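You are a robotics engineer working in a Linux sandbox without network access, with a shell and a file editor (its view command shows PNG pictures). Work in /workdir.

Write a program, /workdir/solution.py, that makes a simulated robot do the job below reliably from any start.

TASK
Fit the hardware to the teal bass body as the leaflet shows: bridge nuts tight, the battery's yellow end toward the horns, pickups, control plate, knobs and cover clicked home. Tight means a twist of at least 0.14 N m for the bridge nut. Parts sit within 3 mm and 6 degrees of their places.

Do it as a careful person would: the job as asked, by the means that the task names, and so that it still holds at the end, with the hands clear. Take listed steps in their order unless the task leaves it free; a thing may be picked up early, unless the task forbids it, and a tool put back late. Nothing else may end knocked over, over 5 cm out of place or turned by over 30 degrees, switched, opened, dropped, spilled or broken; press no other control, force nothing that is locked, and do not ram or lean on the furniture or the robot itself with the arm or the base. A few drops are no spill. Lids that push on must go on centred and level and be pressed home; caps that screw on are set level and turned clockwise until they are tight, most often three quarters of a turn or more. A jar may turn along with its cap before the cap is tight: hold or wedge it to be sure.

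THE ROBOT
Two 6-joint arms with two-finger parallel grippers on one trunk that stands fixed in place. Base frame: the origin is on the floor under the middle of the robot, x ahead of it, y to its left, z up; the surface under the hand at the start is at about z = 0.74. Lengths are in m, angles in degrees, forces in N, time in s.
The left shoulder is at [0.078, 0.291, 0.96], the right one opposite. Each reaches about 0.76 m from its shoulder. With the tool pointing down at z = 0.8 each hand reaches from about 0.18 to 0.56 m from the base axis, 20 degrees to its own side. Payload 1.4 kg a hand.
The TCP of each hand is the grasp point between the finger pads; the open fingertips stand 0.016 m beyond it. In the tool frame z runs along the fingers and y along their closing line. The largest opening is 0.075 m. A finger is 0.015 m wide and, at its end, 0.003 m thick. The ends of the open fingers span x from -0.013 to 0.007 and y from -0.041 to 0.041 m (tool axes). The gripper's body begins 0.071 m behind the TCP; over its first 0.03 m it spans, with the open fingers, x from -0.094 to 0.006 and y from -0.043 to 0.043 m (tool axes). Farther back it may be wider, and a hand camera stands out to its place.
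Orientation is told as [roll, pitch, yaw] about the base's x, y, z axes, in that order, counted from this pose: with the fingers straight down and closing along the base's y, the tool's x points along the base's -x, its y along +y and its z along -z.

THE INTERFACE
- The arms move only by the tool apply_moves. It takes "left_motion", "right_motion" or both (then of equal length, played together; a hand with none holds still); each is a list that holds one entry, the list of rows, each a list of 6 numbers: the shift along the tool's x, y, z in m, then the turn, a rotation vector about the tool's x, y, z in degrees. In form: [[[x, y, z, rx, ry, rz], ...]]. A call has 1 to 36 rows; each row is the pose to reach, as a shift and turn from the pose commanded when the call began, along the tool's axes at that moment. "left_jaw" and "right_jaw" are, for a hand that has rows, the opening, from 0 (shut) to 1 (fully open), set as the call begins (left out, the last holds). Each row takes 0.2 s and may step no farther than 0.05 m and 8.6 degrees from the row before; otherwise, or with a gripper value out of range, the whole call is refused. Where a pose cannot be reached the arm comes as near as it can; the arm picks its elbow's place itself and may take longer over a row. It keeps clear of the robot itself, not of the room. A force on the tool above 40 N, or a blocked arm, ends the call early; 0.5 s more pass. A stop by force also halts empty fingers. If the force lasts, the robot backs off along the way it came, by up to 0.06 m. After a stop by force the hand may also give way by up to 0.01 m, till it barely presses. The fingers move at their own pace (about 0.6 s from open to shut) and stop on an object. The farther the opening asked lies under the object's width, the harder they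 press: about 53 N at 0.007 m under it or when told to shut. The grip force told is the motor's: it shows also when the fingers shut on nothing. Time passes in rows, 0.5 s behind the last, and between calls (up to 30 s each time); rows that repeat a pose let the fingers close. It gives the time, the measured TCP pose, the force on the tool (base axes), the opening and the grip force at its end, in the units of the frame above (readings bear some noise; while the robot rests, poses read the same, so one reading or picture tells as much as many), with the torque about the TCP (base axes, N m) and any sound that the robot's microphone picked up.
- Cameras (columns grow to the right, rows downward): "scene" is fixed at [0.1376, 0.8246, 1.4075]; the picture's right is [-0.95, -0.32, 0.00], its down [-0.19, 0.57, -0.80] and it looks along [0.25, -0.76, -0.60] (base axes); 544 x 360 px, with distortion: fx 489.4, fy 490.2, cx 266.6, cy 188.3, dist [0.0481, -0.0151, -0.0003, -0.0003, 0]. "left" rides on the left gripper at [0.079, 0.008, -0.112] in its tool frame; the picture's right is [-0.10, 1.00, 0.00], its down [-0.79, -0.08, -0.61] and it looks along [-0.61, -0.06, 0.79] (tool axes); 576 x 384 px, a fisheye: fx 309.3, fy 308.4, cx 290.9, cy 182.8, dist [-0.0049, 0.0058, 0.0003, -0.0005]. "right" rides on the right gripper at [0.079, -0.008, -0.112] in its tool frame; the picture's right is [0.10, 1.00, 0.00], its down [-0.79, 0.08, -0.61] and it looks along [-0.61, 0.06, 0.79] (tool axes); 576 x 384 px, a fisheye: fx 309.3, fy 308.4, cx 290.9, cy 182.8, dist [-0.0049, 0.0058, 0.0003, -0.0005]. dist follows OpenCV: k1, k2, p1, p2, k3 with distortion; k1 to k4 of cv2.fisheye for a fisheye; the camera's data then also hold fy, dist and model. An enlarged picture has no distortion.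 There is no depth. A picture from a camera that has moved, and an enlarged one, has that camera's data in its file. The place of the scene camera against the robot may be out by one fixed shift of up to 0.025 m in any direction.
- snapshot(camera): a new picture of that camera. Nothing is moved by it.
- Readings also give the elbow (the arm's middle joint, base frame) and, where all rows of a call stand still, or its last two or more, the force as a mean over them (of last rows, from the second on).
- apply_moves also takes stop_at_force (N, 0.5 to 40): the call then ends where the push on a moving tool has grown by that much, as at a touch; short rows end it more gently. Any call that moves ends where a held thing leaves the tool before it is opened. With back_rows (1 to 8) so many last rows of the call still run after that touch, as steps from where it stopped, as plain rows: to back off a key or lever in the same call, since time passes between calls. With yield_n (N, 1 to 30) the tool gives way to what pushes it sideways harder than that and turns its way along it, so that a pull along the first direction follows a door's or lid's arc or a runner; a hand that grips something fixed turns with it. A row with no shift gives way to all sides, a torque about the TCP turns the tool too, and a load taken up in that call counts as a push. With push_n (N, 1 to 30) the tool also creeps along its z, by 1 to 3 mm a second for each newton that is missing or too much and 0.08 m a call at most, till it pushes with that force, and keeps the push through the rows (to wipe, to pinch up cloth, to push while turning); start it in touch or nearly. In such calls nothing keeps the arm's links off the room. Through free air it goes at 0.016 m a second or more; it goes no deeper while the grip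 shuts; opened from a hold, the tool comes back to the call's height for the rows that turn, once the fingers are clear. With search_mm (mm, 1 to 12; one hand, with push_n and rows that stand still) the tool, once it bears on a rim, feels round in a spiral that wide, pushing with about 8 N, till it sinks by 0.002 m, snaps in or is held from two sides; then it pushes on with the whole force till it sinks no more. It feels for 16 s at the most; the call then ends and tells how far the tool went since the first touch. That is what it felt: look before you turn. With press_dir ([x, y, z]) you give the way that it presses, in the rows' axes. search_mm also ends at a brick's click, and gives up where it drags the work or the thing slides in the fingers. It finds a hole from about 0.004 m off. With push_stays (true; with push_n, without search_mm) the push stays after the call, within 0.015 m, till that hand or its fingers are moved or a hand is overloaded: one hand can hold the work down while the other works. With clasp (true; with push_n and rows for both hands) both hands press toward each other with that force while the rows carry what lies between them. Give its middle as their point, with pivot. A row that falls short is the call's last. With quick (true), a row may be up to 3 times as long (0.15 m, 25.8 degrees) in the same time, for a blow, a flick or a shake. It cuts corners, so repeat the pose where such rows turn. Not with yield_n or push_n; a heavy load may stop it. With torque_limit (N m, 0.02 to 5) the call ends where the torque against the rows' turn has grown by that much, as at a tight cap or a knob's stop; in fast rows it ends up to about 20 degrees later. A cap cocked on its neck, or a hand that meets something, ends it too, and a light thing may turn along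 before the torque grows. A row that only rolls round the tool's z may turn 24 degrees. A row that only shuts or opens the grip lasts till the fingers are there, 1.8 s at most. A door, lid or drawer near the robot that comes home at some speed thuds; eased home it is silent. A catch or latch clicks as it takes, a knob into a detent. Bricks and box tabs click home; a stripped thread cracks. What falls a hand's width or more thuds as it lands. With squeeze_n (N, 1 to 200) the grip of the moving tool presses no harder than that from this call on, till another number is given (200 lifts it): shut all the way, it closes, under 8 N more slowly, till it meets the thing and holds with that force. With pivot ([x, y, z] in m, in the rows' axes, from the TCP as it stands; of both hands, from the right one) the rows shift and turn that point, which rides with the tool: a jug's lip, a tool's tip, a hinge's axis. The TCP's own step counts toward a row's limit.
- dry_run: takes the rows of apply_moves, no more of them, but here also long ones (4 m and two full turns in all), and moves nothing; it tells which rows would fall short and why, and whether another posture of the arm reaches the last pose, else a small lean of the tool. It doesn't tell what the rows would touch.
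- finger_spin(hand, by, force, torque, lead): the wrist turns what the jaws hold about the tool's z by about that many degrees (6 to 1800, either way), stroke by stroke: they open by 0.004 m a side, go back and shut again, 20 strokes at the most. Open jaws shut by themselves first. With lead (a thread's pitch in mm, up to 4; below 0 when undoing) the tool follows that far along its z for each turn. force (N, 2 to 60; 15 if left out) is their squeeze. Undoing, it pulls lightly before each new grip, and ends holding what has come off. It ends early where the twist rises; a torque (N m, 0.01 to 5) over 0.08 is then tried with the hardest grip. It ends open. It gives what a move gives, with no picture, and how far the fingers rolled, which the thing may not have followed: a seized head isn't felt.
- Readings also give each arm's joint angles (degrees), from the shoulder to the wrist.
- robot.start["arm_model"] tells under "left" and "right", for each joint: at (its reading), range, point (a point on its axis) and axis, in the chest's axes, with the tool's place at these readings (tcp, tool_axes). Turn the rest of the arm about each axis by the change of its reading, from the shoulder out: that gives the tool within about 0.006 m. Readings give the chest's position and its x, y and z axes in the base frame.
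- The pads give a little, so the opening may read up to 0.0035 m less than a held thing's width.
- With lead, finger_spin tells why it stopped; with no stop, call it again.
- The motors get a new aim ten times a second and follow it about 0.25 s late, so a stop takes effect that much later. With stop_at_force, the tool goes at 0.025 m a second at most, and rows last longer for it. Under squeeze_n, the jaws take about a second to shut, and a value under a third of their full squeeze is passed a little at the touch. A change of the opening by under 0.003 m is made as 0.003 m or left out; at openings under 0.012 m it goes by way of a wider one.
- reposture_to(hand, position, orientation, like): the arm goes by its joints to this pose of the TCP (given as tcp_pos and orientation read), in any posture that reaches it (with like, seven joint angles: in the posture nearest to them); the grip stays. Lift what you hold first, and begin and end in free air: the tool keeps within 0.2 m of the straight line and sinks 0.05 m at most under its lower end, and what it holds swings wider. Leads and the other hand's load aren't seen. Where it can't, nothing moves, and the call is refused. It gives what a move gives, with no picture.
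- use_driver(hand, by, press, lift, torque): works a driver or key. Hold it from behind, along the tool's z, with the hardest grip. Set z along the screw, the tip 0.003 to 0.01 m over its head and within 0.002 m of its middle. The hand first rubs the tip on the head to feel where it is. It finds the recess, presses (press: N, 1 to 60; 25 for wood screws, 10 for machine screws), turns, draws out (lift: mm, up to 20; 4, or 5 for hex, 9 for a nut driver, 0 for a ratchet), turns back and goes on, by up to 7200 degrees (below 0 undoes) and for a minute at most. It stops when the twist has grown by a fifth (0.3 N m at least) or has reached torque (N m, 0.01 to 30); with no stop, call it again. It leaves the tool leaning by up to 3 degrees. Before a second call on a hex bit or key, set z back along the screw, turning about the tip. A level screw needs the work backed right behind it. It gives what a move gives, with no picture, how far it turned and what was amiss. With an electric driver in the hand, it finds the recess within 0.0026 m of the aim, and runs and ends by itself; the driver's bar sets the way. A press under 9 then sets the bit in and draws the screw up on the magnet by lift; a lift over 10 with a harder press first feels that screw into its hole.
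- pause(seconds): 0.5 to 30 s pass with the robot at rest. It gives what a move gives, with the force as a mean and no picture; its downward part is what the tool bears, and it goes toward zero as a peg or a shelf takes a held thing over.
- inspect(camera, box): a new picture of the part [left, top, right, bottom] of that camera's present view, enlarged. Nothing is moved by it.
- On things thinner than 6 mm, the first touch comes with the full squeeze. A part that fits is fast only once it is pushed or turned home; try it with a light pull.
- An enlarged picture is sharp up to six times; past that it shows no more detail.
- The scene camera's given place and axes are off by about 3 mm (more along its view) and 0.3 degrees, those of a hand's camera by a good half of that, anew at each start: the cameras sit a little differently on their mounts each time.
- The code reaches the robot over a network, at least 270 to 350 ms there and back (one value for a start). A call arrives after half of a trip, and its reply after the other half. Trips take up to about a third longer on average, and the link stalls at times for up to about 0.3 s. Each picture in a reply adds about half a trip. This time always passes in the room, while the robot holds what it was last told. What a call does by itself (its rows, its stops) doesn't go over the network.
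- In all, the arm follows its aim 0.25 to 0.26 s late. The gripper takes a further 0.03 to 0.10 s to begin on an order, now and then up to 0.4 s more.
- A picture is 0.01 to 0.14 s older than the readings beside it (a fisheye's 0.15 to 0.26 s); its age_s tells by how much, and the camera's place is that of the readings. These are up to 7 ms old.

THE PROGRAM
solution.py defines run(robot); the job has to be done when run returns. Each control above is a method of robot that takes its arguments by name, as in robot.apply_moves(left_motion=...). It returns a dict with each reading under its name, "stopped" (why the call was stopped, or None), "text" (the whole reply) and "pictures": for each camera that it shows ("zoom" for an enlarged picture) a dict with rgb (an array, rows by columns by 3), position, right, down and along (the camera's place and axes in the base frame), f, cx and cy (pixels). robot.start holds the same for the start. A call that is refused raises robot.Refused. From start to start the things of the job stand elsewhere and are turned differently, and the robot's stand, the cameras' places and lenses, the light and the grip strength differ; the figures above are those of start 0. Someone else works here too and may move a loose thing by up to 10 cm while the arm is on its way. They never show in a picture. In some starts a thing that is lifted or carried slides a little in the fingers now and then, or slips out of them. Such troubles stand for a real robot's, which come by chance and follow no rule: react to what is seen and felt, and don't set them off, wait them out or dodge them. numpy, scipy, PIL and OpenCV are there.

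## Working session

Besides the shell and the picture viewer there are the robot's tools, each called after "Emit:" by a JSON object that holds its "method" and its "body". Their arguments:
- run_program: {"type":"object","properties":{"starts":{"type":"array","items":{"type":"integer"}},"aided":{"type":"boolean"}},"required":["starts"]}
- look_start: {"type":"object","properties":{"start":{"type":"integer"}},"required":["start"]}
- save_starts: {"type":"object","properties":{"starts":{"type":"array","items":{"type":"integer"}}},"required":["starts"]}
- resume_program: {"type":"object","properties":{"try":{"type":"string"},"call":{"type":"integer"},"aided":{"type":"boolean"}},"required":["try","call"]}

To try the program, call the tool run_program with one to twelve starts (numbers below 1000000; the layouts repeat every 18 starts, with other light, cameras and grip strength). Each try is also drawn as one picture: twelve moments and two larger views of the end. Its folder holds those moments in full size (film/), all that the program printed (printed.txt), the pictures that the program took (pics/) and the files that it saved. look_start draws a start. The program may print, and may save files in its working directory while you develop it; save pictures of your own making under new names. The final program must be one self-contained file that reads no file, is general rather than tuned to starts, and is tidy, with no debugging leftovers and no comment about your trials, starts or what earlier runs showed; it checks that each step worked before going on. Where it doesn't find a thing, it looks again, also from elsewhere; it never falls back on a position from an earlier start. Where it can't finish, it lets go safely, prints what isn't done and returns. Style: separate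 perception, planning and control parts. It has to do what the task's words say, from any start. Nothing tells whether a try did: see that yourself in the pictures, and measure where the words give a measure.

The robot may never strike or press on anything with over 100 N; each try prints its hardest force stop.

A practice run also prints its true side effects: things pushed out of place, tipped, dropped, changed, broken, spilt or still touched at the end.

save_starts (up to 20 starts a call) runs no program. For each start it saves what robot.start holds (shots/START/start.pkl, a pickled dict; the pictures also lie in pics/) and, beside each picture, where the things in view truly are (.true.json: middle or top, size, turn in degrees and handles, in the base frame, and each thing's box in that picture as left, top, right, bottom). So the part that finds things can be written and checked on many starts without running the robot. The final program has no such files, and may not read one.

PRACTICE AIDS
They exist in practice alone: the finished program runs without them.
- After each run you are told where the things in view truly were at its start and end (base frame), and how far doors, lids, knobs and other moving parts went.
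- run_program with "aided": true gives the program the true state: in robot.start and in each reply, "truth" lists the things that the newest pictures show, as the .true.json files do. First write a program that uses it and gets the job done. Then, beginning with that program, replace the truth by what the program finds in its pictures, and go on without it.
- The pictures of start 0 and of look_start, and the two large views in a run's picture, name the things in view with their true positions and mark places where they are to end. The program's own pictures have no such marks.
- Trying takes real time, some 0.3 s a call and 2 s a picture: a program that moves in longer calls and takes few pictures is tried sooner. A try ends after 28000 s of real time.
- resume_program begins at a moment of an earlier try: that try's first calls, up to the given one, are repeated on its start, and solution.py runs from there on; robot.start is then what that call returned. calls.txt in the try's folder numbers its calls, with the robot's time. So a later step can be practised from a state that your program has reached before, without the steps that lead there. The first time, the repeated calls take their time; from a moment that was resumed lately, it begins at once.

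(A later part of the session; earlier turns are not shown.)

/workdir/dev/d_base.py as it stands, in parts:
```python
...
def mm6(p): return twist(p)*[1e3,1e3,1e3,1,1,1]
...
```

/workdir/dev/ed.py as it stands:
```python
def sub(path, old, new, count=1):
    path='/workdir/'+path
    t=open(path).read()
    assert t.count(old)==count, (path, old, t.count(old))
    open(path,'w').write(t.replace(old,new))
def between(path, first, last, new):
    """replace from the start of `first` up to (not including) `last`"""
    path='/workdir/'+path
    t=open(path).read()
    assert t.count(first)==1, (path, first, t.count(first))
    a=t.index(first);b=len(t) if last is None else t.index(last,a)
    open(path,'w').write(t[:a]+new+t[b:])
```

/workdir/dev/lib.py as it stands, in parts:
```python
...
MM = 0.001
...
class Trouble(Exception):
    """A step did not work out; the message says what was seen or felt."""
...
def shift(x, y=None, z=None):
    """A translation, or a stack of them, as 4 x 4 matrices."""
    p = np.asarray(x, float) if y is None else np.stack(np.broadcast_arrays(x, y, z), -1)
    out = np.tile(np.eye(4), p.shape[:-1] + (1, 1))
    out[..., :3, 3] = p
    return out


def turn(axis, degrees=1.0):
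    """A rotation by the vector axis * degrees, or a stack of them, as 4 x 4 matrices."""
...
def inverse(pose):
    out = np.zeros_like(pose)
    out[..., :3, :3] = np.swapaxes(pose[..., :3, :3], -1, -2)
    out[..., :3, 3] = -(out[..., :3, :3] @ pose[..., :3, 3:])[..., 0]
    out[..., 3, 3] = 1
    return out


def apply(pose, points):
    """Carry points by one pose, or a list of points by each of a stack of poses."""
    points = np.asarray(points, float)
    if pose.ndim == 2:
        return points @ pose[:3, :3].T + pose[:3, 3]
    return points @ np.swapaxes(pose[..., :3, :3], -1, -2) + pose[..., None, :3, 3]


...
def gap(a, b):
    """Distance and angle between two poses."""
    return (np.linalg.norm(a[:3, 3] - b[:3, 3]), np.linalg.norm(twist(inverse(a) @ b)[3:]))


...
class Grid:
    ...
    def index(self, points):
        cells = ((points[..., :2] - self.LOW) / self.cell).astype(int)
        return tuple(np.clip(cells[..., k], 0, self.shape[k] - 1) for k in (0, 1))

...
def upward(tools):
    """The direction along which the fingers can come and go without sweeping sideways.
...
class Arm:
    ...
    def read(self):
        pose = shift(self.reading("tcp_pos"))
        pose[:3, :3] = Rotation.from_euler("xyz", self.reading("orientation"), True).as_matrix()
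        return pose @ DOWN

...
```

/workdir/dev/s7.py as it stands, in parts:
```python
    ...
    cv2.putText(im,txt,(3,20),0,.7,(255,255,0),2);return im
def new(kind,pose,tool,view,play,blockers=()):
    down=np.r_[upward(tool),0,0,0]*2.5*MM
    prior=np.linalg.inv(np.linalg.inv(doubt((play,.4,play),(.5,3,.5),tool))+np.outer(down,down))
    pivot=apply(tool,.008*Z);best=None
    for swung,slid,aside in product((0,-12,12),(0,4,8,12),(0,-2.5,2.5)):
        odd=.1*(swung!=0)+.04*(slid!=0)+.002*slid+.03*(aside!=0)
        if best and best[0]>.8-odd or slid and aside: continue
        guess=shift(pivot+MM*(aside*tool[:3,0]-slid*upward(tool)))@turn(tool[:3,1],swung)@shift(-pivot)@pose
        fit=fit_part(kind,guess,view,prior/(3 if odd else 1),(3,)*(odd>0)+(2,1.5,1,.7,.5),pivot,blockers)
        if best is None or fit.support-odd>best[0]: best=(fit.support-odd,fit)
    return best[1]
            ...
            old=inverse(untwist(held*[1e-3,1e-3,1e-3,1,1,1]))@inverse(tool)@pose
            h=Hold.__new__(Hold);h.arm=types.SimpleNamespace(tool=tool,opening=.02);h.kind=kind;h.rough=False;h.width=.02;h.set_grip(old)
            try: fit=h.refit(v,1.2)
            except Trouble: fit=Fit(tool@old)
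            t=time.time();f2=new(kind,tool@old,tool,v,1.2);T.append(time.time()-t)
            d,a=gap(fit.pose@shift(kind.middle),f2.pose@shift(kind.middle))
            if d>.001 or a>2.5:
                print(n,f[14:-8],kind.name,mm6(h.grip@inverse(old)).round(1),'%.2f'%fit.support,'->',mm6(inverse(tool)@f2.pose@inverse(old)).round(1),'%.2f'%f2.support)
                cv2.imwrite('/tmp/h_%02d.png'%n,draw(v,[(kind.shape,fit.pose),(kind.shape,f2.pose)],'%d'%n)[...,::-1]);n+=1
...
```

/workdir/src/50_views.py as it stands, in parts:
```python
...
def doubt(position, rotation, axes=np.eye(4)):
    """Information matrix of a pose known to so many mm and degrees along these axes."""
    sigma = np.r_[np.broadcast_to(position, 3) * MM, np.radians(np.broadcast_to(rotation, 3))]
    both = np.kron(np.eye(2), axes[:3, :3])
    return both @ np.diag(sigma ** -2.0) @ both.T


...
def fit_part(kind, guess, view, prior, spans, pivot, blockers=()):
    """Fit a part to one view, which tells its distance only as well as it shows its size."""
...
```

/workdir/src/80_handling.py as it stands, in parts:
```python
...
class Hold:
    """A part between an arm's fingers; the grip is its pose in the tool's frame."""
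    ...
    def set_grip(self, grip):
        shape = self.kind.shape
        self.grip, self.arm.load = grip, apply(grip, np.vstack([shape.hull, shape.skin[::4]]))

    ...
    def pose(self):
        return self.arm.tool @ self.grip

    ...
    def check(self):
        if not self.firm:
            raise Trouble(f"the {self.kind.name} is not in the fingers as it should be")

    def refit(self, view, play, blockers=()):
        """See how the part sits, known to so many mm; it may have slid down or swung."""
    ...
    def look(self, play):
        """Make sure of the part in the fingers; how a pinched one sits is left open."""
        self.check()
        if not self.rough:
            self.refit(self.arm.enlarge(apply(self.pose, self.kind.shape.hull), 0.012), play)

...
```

View /tmp/a.png

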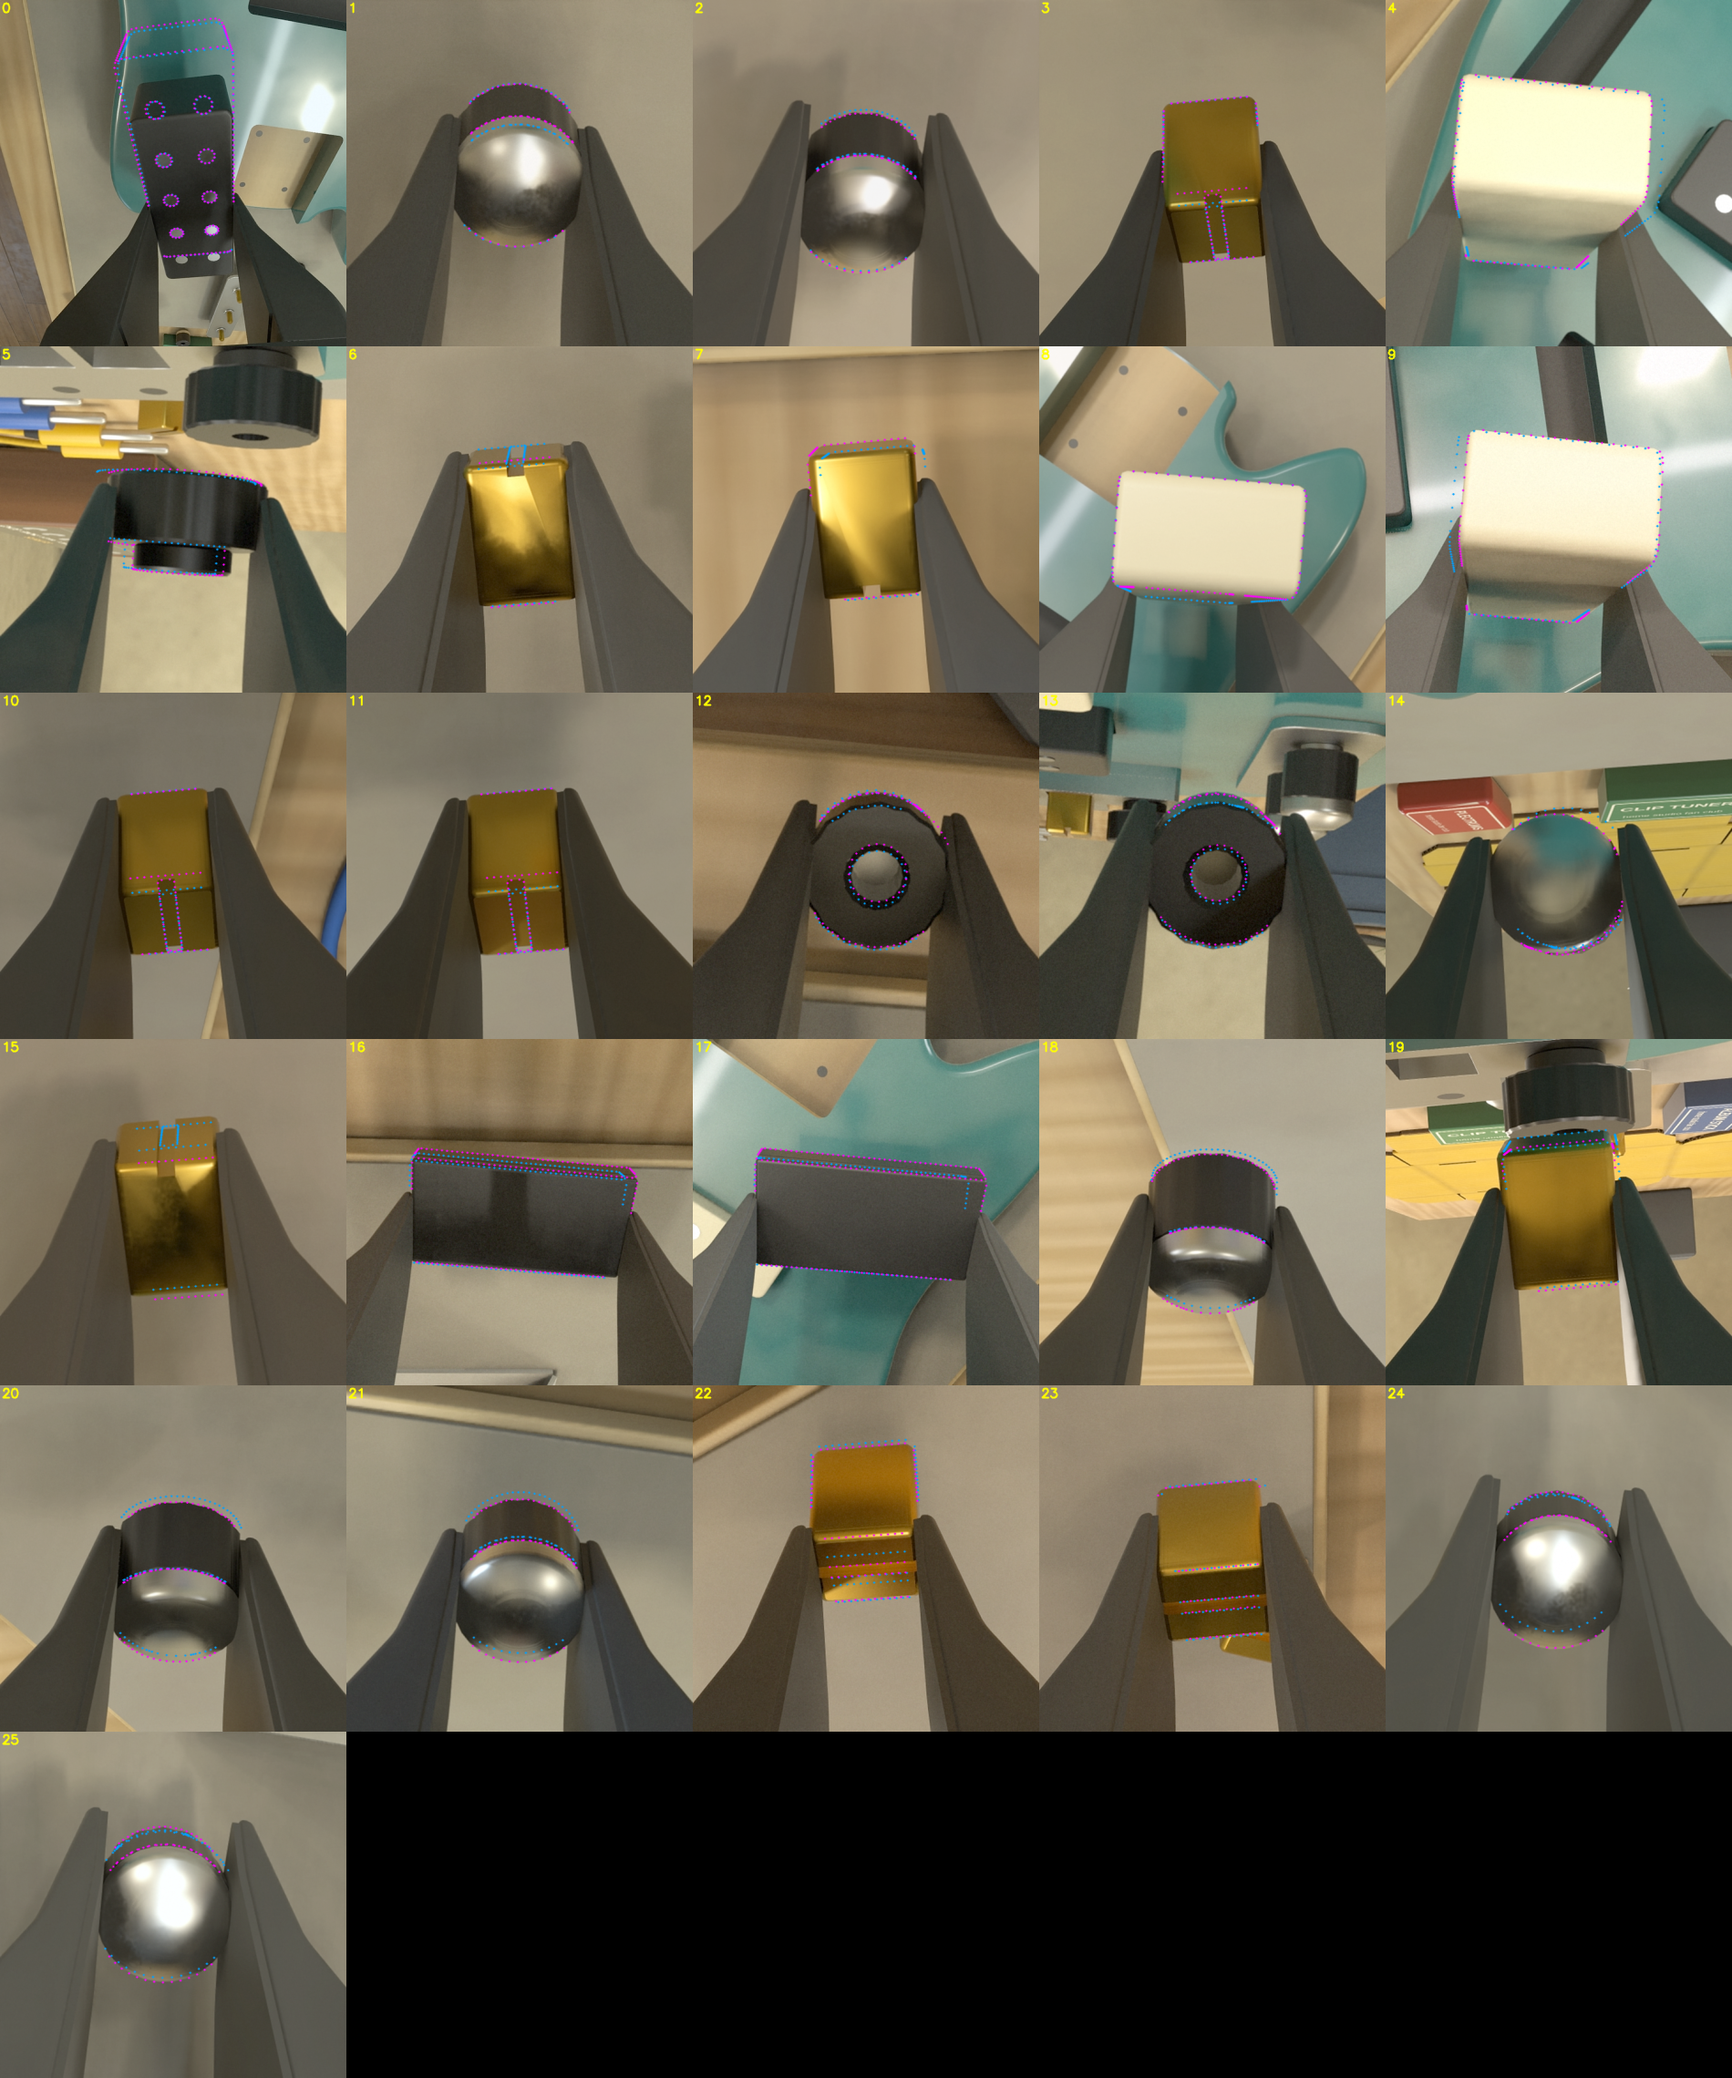

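```bash
cd /workdir && grep -n "== wide" -A16 runs/041_start48/log.txt | cut -c1-200 | head -50; ls runs/041_start48/o_0[12]* | head -30 | xargs -n1 basename | tr '\n' ' '
```

```text
33:== wide pickup 0
34-  study [142|386] wide pickup (381 -244 768) T0 s0.55 n 2 sup 0.51 col 0.87 sure 2.4
35-  plan [142|387] right  c2.6 r1.4 w36 o47 -22>-22 
36-  sight (2.0 -0.7 -0.0) 1.8 deg sup 0.54
37-  held (0.5 -0.7 0.2 -0.2 1.1 0.3) 0.42 w35.4
38-   aim off (-4.2 1.1 8.1 -0.4 0.7 0.4) held (0.0 -0.4 -0.1 -0.0 -0.1 -0.0) 0.51 seat (1.5 -0.8 0.5) 0.74 
39-   aim off (0.1 -1.5 4.8 -0.0 0.2 -0.3) held (-0.0 0.2 0.0 -0.1 0.1 0.2) 0.50 seat (1.2 0.1 0.5) 0.72 
40-   aim off (2.7 0.5 0.5 0.4 -1.9 -0.1) held (0.1 -0.3 -0.4 0.0 -1.5 0.2) 0.47 seat (-0.6 0.4 -0.6) 0.71 
41-   aim off (-3.6 -0.2 -2.1 -0.1 2.1 0.3) held (-0.1 0.2 -0.0 0.0 1.7 -0.2) 0.58 seat (0.3 -0.4 -0.6) 0.77 
42-   aim off (2.6 0.1 0.8 -0.4 -1.1 -0.1) held (-0.2 0.1 0.8 0.5 -0.9 -0.2) 0.42 seat (-0.1 0.3 -0.4) 0.72 
43-   aim off (-2.3 0.1 -1.2 -0.3 1.9 0.1) held (-0.2 0.1 0.4 -0.0 1.5 -0.1) 0.44 seat (0.6 -0.5 -0.8) 0.76 
44-   aim off (1.1 -0.3 1.2 -0.1 -1.1 -0.1) held (-0.2 0.1 0.3 0.3 -1.1 0.1) 0.44 seat (0.4 -0.1 -0.6) 0.73 
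45-   aim off (-0.4 0.8 -0.9 1.0 0.9 0.2) held (0.1 -0.1 0.1 -0.3 0.5 0.0) 0.49 seat (0.7 -0.7 -0.7) 0.75 
46-   aim off (0.5 -0.1 -0.5 -0.2 0.7 0.3) held (-0.4 0.0 0.3 0.0 0.5 -0.1) 0.47 seat (-0.1 0.0 -0.8) 0.74 
47-   aim off (-1.3 -1.5 -0.4 -0.3 0.5 0.3) held (-0.1 0.3 0.4 0.2 0.3 -0.1) 0.41 seat (0.9 -0.7 -0.3) 0.74 
48-   aim off (2.3 -0.5 0.5 -0.0 -0.8 -0.1) held (-0.1 -0.5 0.5 0.3 -1.1 -0.0) 0.47 seat (0.4 -0.3 -0.8) 0.71 
49-   aim off (-1.9 -0.4 -0.8 0.4 0.7 0.1) held (-0.2 0.4 0.0 -0.3 0.8 0.1) 0.49 seat (0.0 0.2 -0.8) 0.77 
--
67:== wide pickup 0
68-  study [342|599] wide pickup (384 -244 768) T0 s0.55 n 2 sup 0.47 col 0.84 sure 2.4
69-  plan [342|601] right  c6.8 r1.5 w36 o47 -15>-15 
70-  sight (0.3 1.2 -0.2) 1.0 deg sup 0.57
71-  held (-0.9 -0.9 -0.2 -0.2 -0.2 0.3) 0.40 w35.4
72-   aim off (0.1 0.4 8.7 -0.7 -0.4 -0.1) held (-0.2 -1.1 -0.4 0.1 -0.4 0.2) 0.53 seat (1.3 -0.7 0.6) 0.75 
73-   aim off (1.8 -0.3 5.6 0.2 -1.3 -0.2) held (0.2 0.9 0.5 -0.2 -1.1 0.1) 0.43 seat (0.3 0.2 0.7) 0.76 
74-   aim off (-1.0 -0.3 -1.8 -0.2 0.7 -0.0) held (-0.1 0.2 0.1 0.1 0.3 -0.2) 0.51 seat (-0.4 0.0 -0.3) 0.84 
75-   aim off (-1.3 -0.2 -0.9 -0.2 2.0 0.3) held (-0.4 -0.1 0.4 0.2 1.8 -0.2) 0.50 seat (0.2 -0.6 -0.6) 0.85 
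76-   aim off (-0.2 -1.5 1.2 -0.4 0.3 -0.1) held (-0.0 0.1 0.9 0.3 0.2 -0.2) 0.42 seat (-0.2 -0.0 -0.7) 0.85 
77-   aim off (2.1 2.5 1.0 0.1 -0.5 0.1) held (-0.1 -0.0 -1.0 0.2 -0.3 -0.2) 0.41 seat (-0.1 -0.0 -0.3) 0.78 
78-   aim off (-0.8 1.0 -0.2 0.5 -0.3 -0.1) held (0.1 0.1 0.1 -0.2 -0.3 0.3) 0.45 seat (-0.0 -0.2 -0.5) 0.84 
79-   aim off (-1.6 0.5 -1.3 0.3 2.4 0.5) held (-0.3 -0.1 -0.1 -0.3 2.2 -0.4) 0.42 seat (0.4 -0.5 -0.5) 0.85 
80-   aim off (1.0 1.2 3.4 0.4 -1.9 -0.2) held (0.3 -0.1 0.6 0.3 -1.9 0.2) 0.48 seat (0.4 -0.7 -1.1) 0.75 
81-   aim off (-1.8 -0.8 -1.5 -0.3 2.0 0.8) held (-0.3 0.1 -0.8 0.2 2.1 -0.6) 0.41 seat (0.3 -0.5 -0.6) 0.85 
82-   aim off (2.6 0.8 2.9 0.3 -1.6 -0.5) held (0.3 0.0 0.6 0.2 -1.9 0.6) 0.48 seat (1.1 -0.9 -1.3) 0.74 
83-   aim off (-1.9 0.6 -1.9 0.1 1.7 0.4) held (-0.2 0.4 -0.7 -0.1 1.7 -0.5) 0.48 seat (-0.7 0.4 -0.8) 0.86 
--
101:== wide pickup 0
102-  study [544|789] wide pickup (384 -243 768) T0 s0.55 n 2 sup 0.55 col 0.81 sure 2.4
103-  plan [544|790] right  c7.8 r1.4 w36 o47 -29>-30 
104-  sight (3.0 1.0 -0.6) 0.8 deg sup 0.64
105-  held (-0.7 -0.4 -1.2 0.3 -0.5 0.4) 0.43 w35.4
106-   aim off (-4.7 0.1 8.1 -0.9 0.6 0.7) held (0.6 -0.3 1.3 -0.0 0.5 -0.1) 0.45 seat (1.8 -0.5 0.2) 0.76 
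107-   aim off (0.2 0.2 4.2 -0.1 0.3 0.0) held (0.2 -0.2 0.2 -0.0 0.2 0.0) 0.46 seat (0.1 0.1 0.5) 0.75 
108-   aim off (1.7 -0.6 0.2 0.1 -1.0 -0.2) held (-0.3 0.1 -0.6 0.1 -0.7 -0.0) 0.53 seat (-0.0 -0.0 -0.6) 0.72 
109-   aim off (-0.9 -0.4 -1.1 0.1 -0.2 -0.1) held (0.3 0.7 -0.6 -0.1 -0.7 0.2) 0.51 seat (0.4 -0.7 -0.6) 0.84 
110-   aim off (1.1 0.6 -1.0 0.1 0.7 0.6) held (-0.6 -0.7 0.4 0.1 0.1 -0.2) 0.47 seat (-0.1 -0.5 -0.7) 0.74 
111-   aim off (1.2 0.8 -0.5 0.3 0.8 -0.1) held (-0.1 -0.3 1.8 0.2 1.1 -0.0) 0.48 seat (0.4 -0.5 -0.3) 0.74 
112-   aim off (0.9 -0.8 0.1 -0.6 0.6 0.1) held (-0.1 0.2 1.2 0.4 0.7 -0.4) 0.43 seat (-0.8 0.0 -0.5) 0.74 
113-   aim off (1.2 1.6 0.9 0.4 -0.6 0.0) held (-0.3 0.2 0.4 -0.1 -0.3 0.2) 0.45 seat (-0.2 0.0 -0.8) 0.73 
114-   aim off (-1.8 0.5 -0.6 0.6 0.3 0.3) held (0.1 0.2 -0.6 -0.5 0.2 0.1) 0.56 seat (0.2 -0.6 -0.7) 0.82 
o_010_ex.png o_011_ex.png o_012_ex.png o_013_ex.png o_014_ex.png o_015_ex.png o_016_ex.png o_017_ex.png o_018_ex.png o_019_ex.png o_020_ex.png o_021_ex.png o_022_ex.png o_023_ex.png o_024_ex.png o_025_ex.png o_026_ex.png o_027_ex.png o_028_ex.png o_029_study.png 
```

```bash
cd /workdir/dev && cat > /tmp/e.py <<'E'
from ed import *
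between('src/80_handling.py','''    def refit(self, view, play, blockers=()):''','''    def look(self, play):
''','''    def refit(self, view, play, blockers=()):
        """See how the part sits in the fingers, where it was known to so many mm."""
        self.check()
        tool = self.arm.tool
        fit = fit_held(self.kind, self.pose, tool, -upward(tool), view, play, blockers)
        if fit.support < 0.25:
            raise Trouble(f"the {self.kind.name} does not show in the fingers")
        self.set_grip(inverse(tool) @ fit.pose)
        return fit

''')
t=open('/workdir/src/50_views.py').read().rstrip('\n')
t+='''


def fit_held(kind, pose, tool, down, view, play, blockers):
    """Fit a part between the fingers. It may have slid or swung, but that has to show clearly."""
    slide, pivot = np.r_[down, 0, 0, 0] * 2.5 * MM, apply(tool, 0.008 * Z)
    prior = np.linalg.inv(np.linalg.inv(doubt((play, 0.4, play), (0.5, 3, 0.5), tool))
                          + np.outer(slide, slide))

    def oddness(other):
        return np.dot(gap(other @ shift(kind.middle), pose @ shift(kind.middle)), (8, 0.015))

    asides = np.arange(0.0025, kind.size / 4, 0.005)
    moves = [*np.outer((0, 0.004, 0.008, 0.012), down), *np.outer([asides, -asides], tool[:3, 0])]
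    best = fit_part(kind, pose, view, prior, (2, 1.5, 1, 0.7, 0.5), pivot, blockers)
    for swung, move in product((0, -12, 12), moves):
        guess = shift(pivot + move) @ turn(tool[:3, 1], swung) @ shift(-pivot) @ pose
        if best.support - oddness(best.pose) < 0.8 - oddness(guess):
            fit = fit_part(kind, guess, view, prior / 3, (3, 2, 1.5, 1, 0.7, 0.5), pivot, blockers)
            if fit.support - oddness(fit.pose) > best.support - oddness(best.pose) + 0.02:
                best = fit
    return best


'''
open('/workdir/src/50_views.py','w').write(t)
E
PYTHONPATH=. python3 /tmp/e.py && cd .. && python3 dev/build.py && cd dev && python3 - <<'E'
t=open('s7.py').read()
a=t.index('def new(');b=t.index('T=[]')
t=t[:a]+'''def first(kind,pose,tool,view,play):
    down=np.r_[upward(tool),0,0,0]*2.5*MM
    prior=np.linalg.inv(np.linalg.inv(doubt((play,.4,play),(.5,3,.5),tool))+np.outer(down,down))
    return fit_part(kind,pose,view,prior,(2,1.5,1,.7,.5),apply(tool,.008*Z))
def new(kind,pose,tool,view,play): return fit_held(kind,pose,tool,-upward(tool),view,play,())
'''+t[b:]
a=t.index("            h=Hold.__new__");b=t.index("            t=time.time()")
t=t[:a]+"            fit=first(kind,tool@old,tool,v,1.2)\n"+t[b:]
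t=t.replace("mm6(h.grip@inverse(old))","mm6(inverse(tool)@fit.pose@inverse(old))")
open('s7.py','w').write(t)
E
rm -f /tmp/h_*; OMP_NUM_THREADS=1 python3 s7.py; python3 mo2.py 6 320 /tmp/h_*.png
```

```text
0 041_start48 wide pickup [ 0.2 -0.7  0.7 -0.2  1.1  0.3] 0.42 -> [17.  -0.5 -5.1 -0.5  1.1  0.5] 0.84
1 041_start48 wide pickup [-0.2 -0.1  1.3 -0.5 -0.2  0.1] 0.41 -> [15.7  0.1 -4.3 -0.8  0.1  0.1] 0.84
2 041_start48 wide pickup [-0.8 -0.9 -0.3 -0.3 -0.2  0.3] 0.40 -> [16.4 -0.8 -3.3 -0.4  0.   0.3] 0.83
3 041_start48 wide pickup [ 0.1 -0.   0.7 -0.1 -0.6  0.1] 0.38 -> [16.5  0.1 -2.1 -0.7 -0.6  0.2] 0.84
4 041_start48 wide pickup [-0.8 -0.4 -1.   0.3 -0.5  0.4] 0.43 -> [15.4 -0.1 -8.8  0.5 -0.2  0.4] 0.83
5 041_start48 wide pickup [-0.4  0.2  0.3 -0.1 -0.1  0. ] 0.41 -> [14.9  0.5 -7.9 -0.2  0.1 -0.1] 0.83
6 041_start48 wide pickup [-0.1 -0.9  0.2 -0.1  0.1  0.1] 0.39 -> [17.  -0.8 -2.8 -0.4  0.2  0.1] 0.83
7 041_start48 wide pickup [ 0.   0.3 -1.3 -0.3  0.1 -0.1] 0.40 -> [17.2  0.3 -4.8 -0.6  0.4 -0. ] 0.85
8 041_start48 wide pickup [-0.9 -1.  -0.8 -0.4 -0.3 -0. ] 0.44 -> [18.3 -1.  -0.7 -0.3  0.  -0. ] 0.81
9 041_start48 wide pickup [ 1.1 -0.3  0.9 -0.3 -0.2 -0.3] 0.42 -> [20.5 -0.5  0.9  0.1  0.2 -0.1] 0.70
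10 041_start48 wide pickup [ 0.3 -0.5 -0.2 -0.   0.   0.2] 0.39 -> [-17.1  -0.3   0.6  -0.1   1.7  -0.2] 0.84
11 041_start48 wide pickup [ 0.7 -0.1 -0.9  0.  -1.4 -0. ] 0.43 -> [-17.2  -0.    0.1  -0.2  -0.7  -0.1] 0.86
12 041_start48 knob [-0.5  0.3  1.3  0.   6.5 -0. ] 0.55 -> [ 1.2  0.2  0.9 -0.4 -0.1 -0.1] 0.81
13 041_start49 bridge nut [-0.7  1.   1.2  0.1  6.1  0.2] 0.69 -> [ 0.4  1.1  0.8  0.1 -0.3  0. ] 0.68
14 041_start50 saddle [-1.1 -0.  -2.1  0.   0.3 -0. ] 0.71 -> [-2.5 -0.2  0.3 -0.   0.2  0.1] 0.73
15 041_start51 slim pickup [ 0.1 -1.2  1.1 -0.  -1.7  0.3] 0.56 -> [ 0.2 -1.2  0.4 -0.1  0.5  0.4] 0.57
16 041_start51 control plate [ 1.3 -0.1 -0.4 -0.3 -1.  -0.5] 0.30 -> [ 3.3 -0.5  1.3 -1.   0.2 -1.1] 0.68
17 041_start61 slim pickup [-0.4 -1.8  1.1  0.2 -2.2  0.5] 0.58 -> [-0.4 -1.9  0.6  0.3  0.   0.9] 0.59
18 044_start52 wide pickup [-0.4  1.6  3.3  1.2 -1.  -0.3] 0.31 -> [ 2.2  1.5  5.   0.  -0.5  0.1] 0.82
19 044_start54 slim pickup [ 1.7  1.   0.4  0.3 -0.3  1.3] 0.33 -> [ 0.9  2.2  2.1 -0.3 -1.1  1.8] 0.48
20 044_start54 slim pickup [ 2.5 -0.9 -2.4 -0.3  1.4 -1.4] 0.57 -> [-0.  -1.7  2.6 -0.  -0.1 -1.4] 0.80
21 044_start54 bridge nut [-0.4  0.7 -0.4  0.1  4.  -0.3] 0.59 -> [-0.7  2.   1.3  0.1  0.1 -0.7] 0.72
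22 044_start54 bridge nut [ 0.   0.1 -0.1 -0.1  0.5  0.2] 0.73 -> [-0.6  0.1  1.  -0.1 -0.   0.2] 0.75
23 044_start68 saddle [-1.1  0.4  0.4 -0.1  2.1  0. ] 0.65 -> [ 2.6  0.1 -2.7  0.  -3.4  0.1] 0.73
24 044_start68 saddle [ 0.1  0.4  0.8 -0.2  4.1  0. ] 0.63 -> [ 0.9  0.5 -0.5 -0.3 -0.5 -0.1] 0.65
25 044_start79 saddle [-0.1 -0.   0.8 -0.  -2.7  0.1] 0.70 -> [ 1.1 -1.3 -0.9 -0.1 -0.6 -0.2] 0.80
26 045_start55 slim pickup [-1.3 -0.5  1.8 -0.6  0.6 -0.4] 0.69 -> [ 0.1 -0.5  3.3 -0.5  2.8 -0.5] 0.80
27 045_start55 bridge nut [ 2.4 -1.4  2.2 -0.5 -4.8 -0.6] 0.73 -> [ 1.1 -1.3  2.3  0.4  1.8 -0.1] 0.73
28 045_start58 slim pickup [ 1.2  0.8 -3.5  0.5  0.2  0.6] 0.57 -> [-0.3  2.1 -0.6  0.1 -0.8  0.7] 0.75
29 045_start58 battery cover [-0.9 -0.7  2.9  0.1 -3.3 -0.1] 0.80 -> [ 1.7  0.2 -0.2  0.3 -3.4 -0. ] 0.85
30 045_start59 control plate [-2.3  0.1  0.1 -0.4  4.   0.5] 0.27 -> [-7.7  0.3 -0.9 -0.2  7.5 -0.2] 0.77
31 045_start64 knob [ 1.6 -0.7  1.   0.  -7.1  0. ] 0.66 -> [ 1.8 -0.6  0.7  0.5 -3.2  0.2] 0.69
32 045_start64 knob [-1.2 -0.3 -1.  -0.1  0.6 -0.1] 0.55 -> [-1.4 -1.5 -1.7  0.2 -0.1 -0.1] 0.78
33 045_start86 saddle [-0.3 -1.  -0.3 -0.1  3.8 -0.3] 0.56 -> [ 0.  -1.  -0.5 -0.2  0.1 -0.4] 0.57
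34 046_start56 control plate [ 0.9  0.2 -3.8 -0.2 -1.9 -0.5] 0.63 -> [ 0.1  0.7 -1.  -0.1 -2.9 -0. ] 0.66
35 046_start56 battery cover [-0.   0.   2.5 -0.  -1.4 -0. ] 0.74 -> [ 1.5  1.5 -0.3 -0.2  1.8 -0.2] 0.84
36 046_start56 battery cover [-0.4 -0.3  2.  -0.  -4.7  0. ] 0.69 -> [-0.8  1.6 -5.1 -0.2  9.2 -0.1] 0.86
37 046_start57 knob [-1.5 -0.2  0.   0.3  3.6 -0.2] 0.72 -> [-1.1 -0.2 -1.   0.8 -1.  -0.4] 0.83
38 046_start60 saddle [-0.2  0.3  1.3  0.  -2.9 -0.1] 0.79 -> [-1.5 -0.1  2.9  0.   2.1 -0.2] 0.81
39 046_start60 saddle [ 0.3 -0.6 -0.1  0.2 -0.4 -0.1] 0.60 -> [ 0.1 -1.   0.4  0.3 -4.7 -0.3] 0.76
40 046_start60 knob [-1.5  0.9 -0.5  0.1  4.   0. ] 0.70 -> [-1.1  0.8 -1.7 -0.  -1.1  0. ] 0.81
41 046_start63 saddle [ 0.8  0.3  2.  -0.3 -0.5  0.2] 0.44 -> [ 2.   0.2  8.6 -0.7  1.6  0.2] 0.85
42 046_start63 knob [-2.3 -0.1  0.3 -0.1  2.8  0.1] 0.65 -> [-1.  -0.2 -2.9  0.1 -0.9  0. ] 0.83
43 046_start76 saddle [ 0.9 -0.   0.8 -0.1 -2.5  0.2] 0.29 -> [ 0.8 -0.2  8.  -1.2  6.5  0.1] 0.80
44 046_start76 knob [  2.9  -0.3   0.4  -0.4 -15.1  -0.2] 0.56 -> [-1.7  0.4 -0.9  0.2 -0.3 -0. ] 0.80
45 046_start76 knob [-0.2 -0.7 -0.2 -0.2 -0.7 -0. ] 0.55 -> [-5.  -0.2  5.7  1.2 10.   0.4] 0.79
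611 0.19311903853658374 1.0419471263885498
46
```

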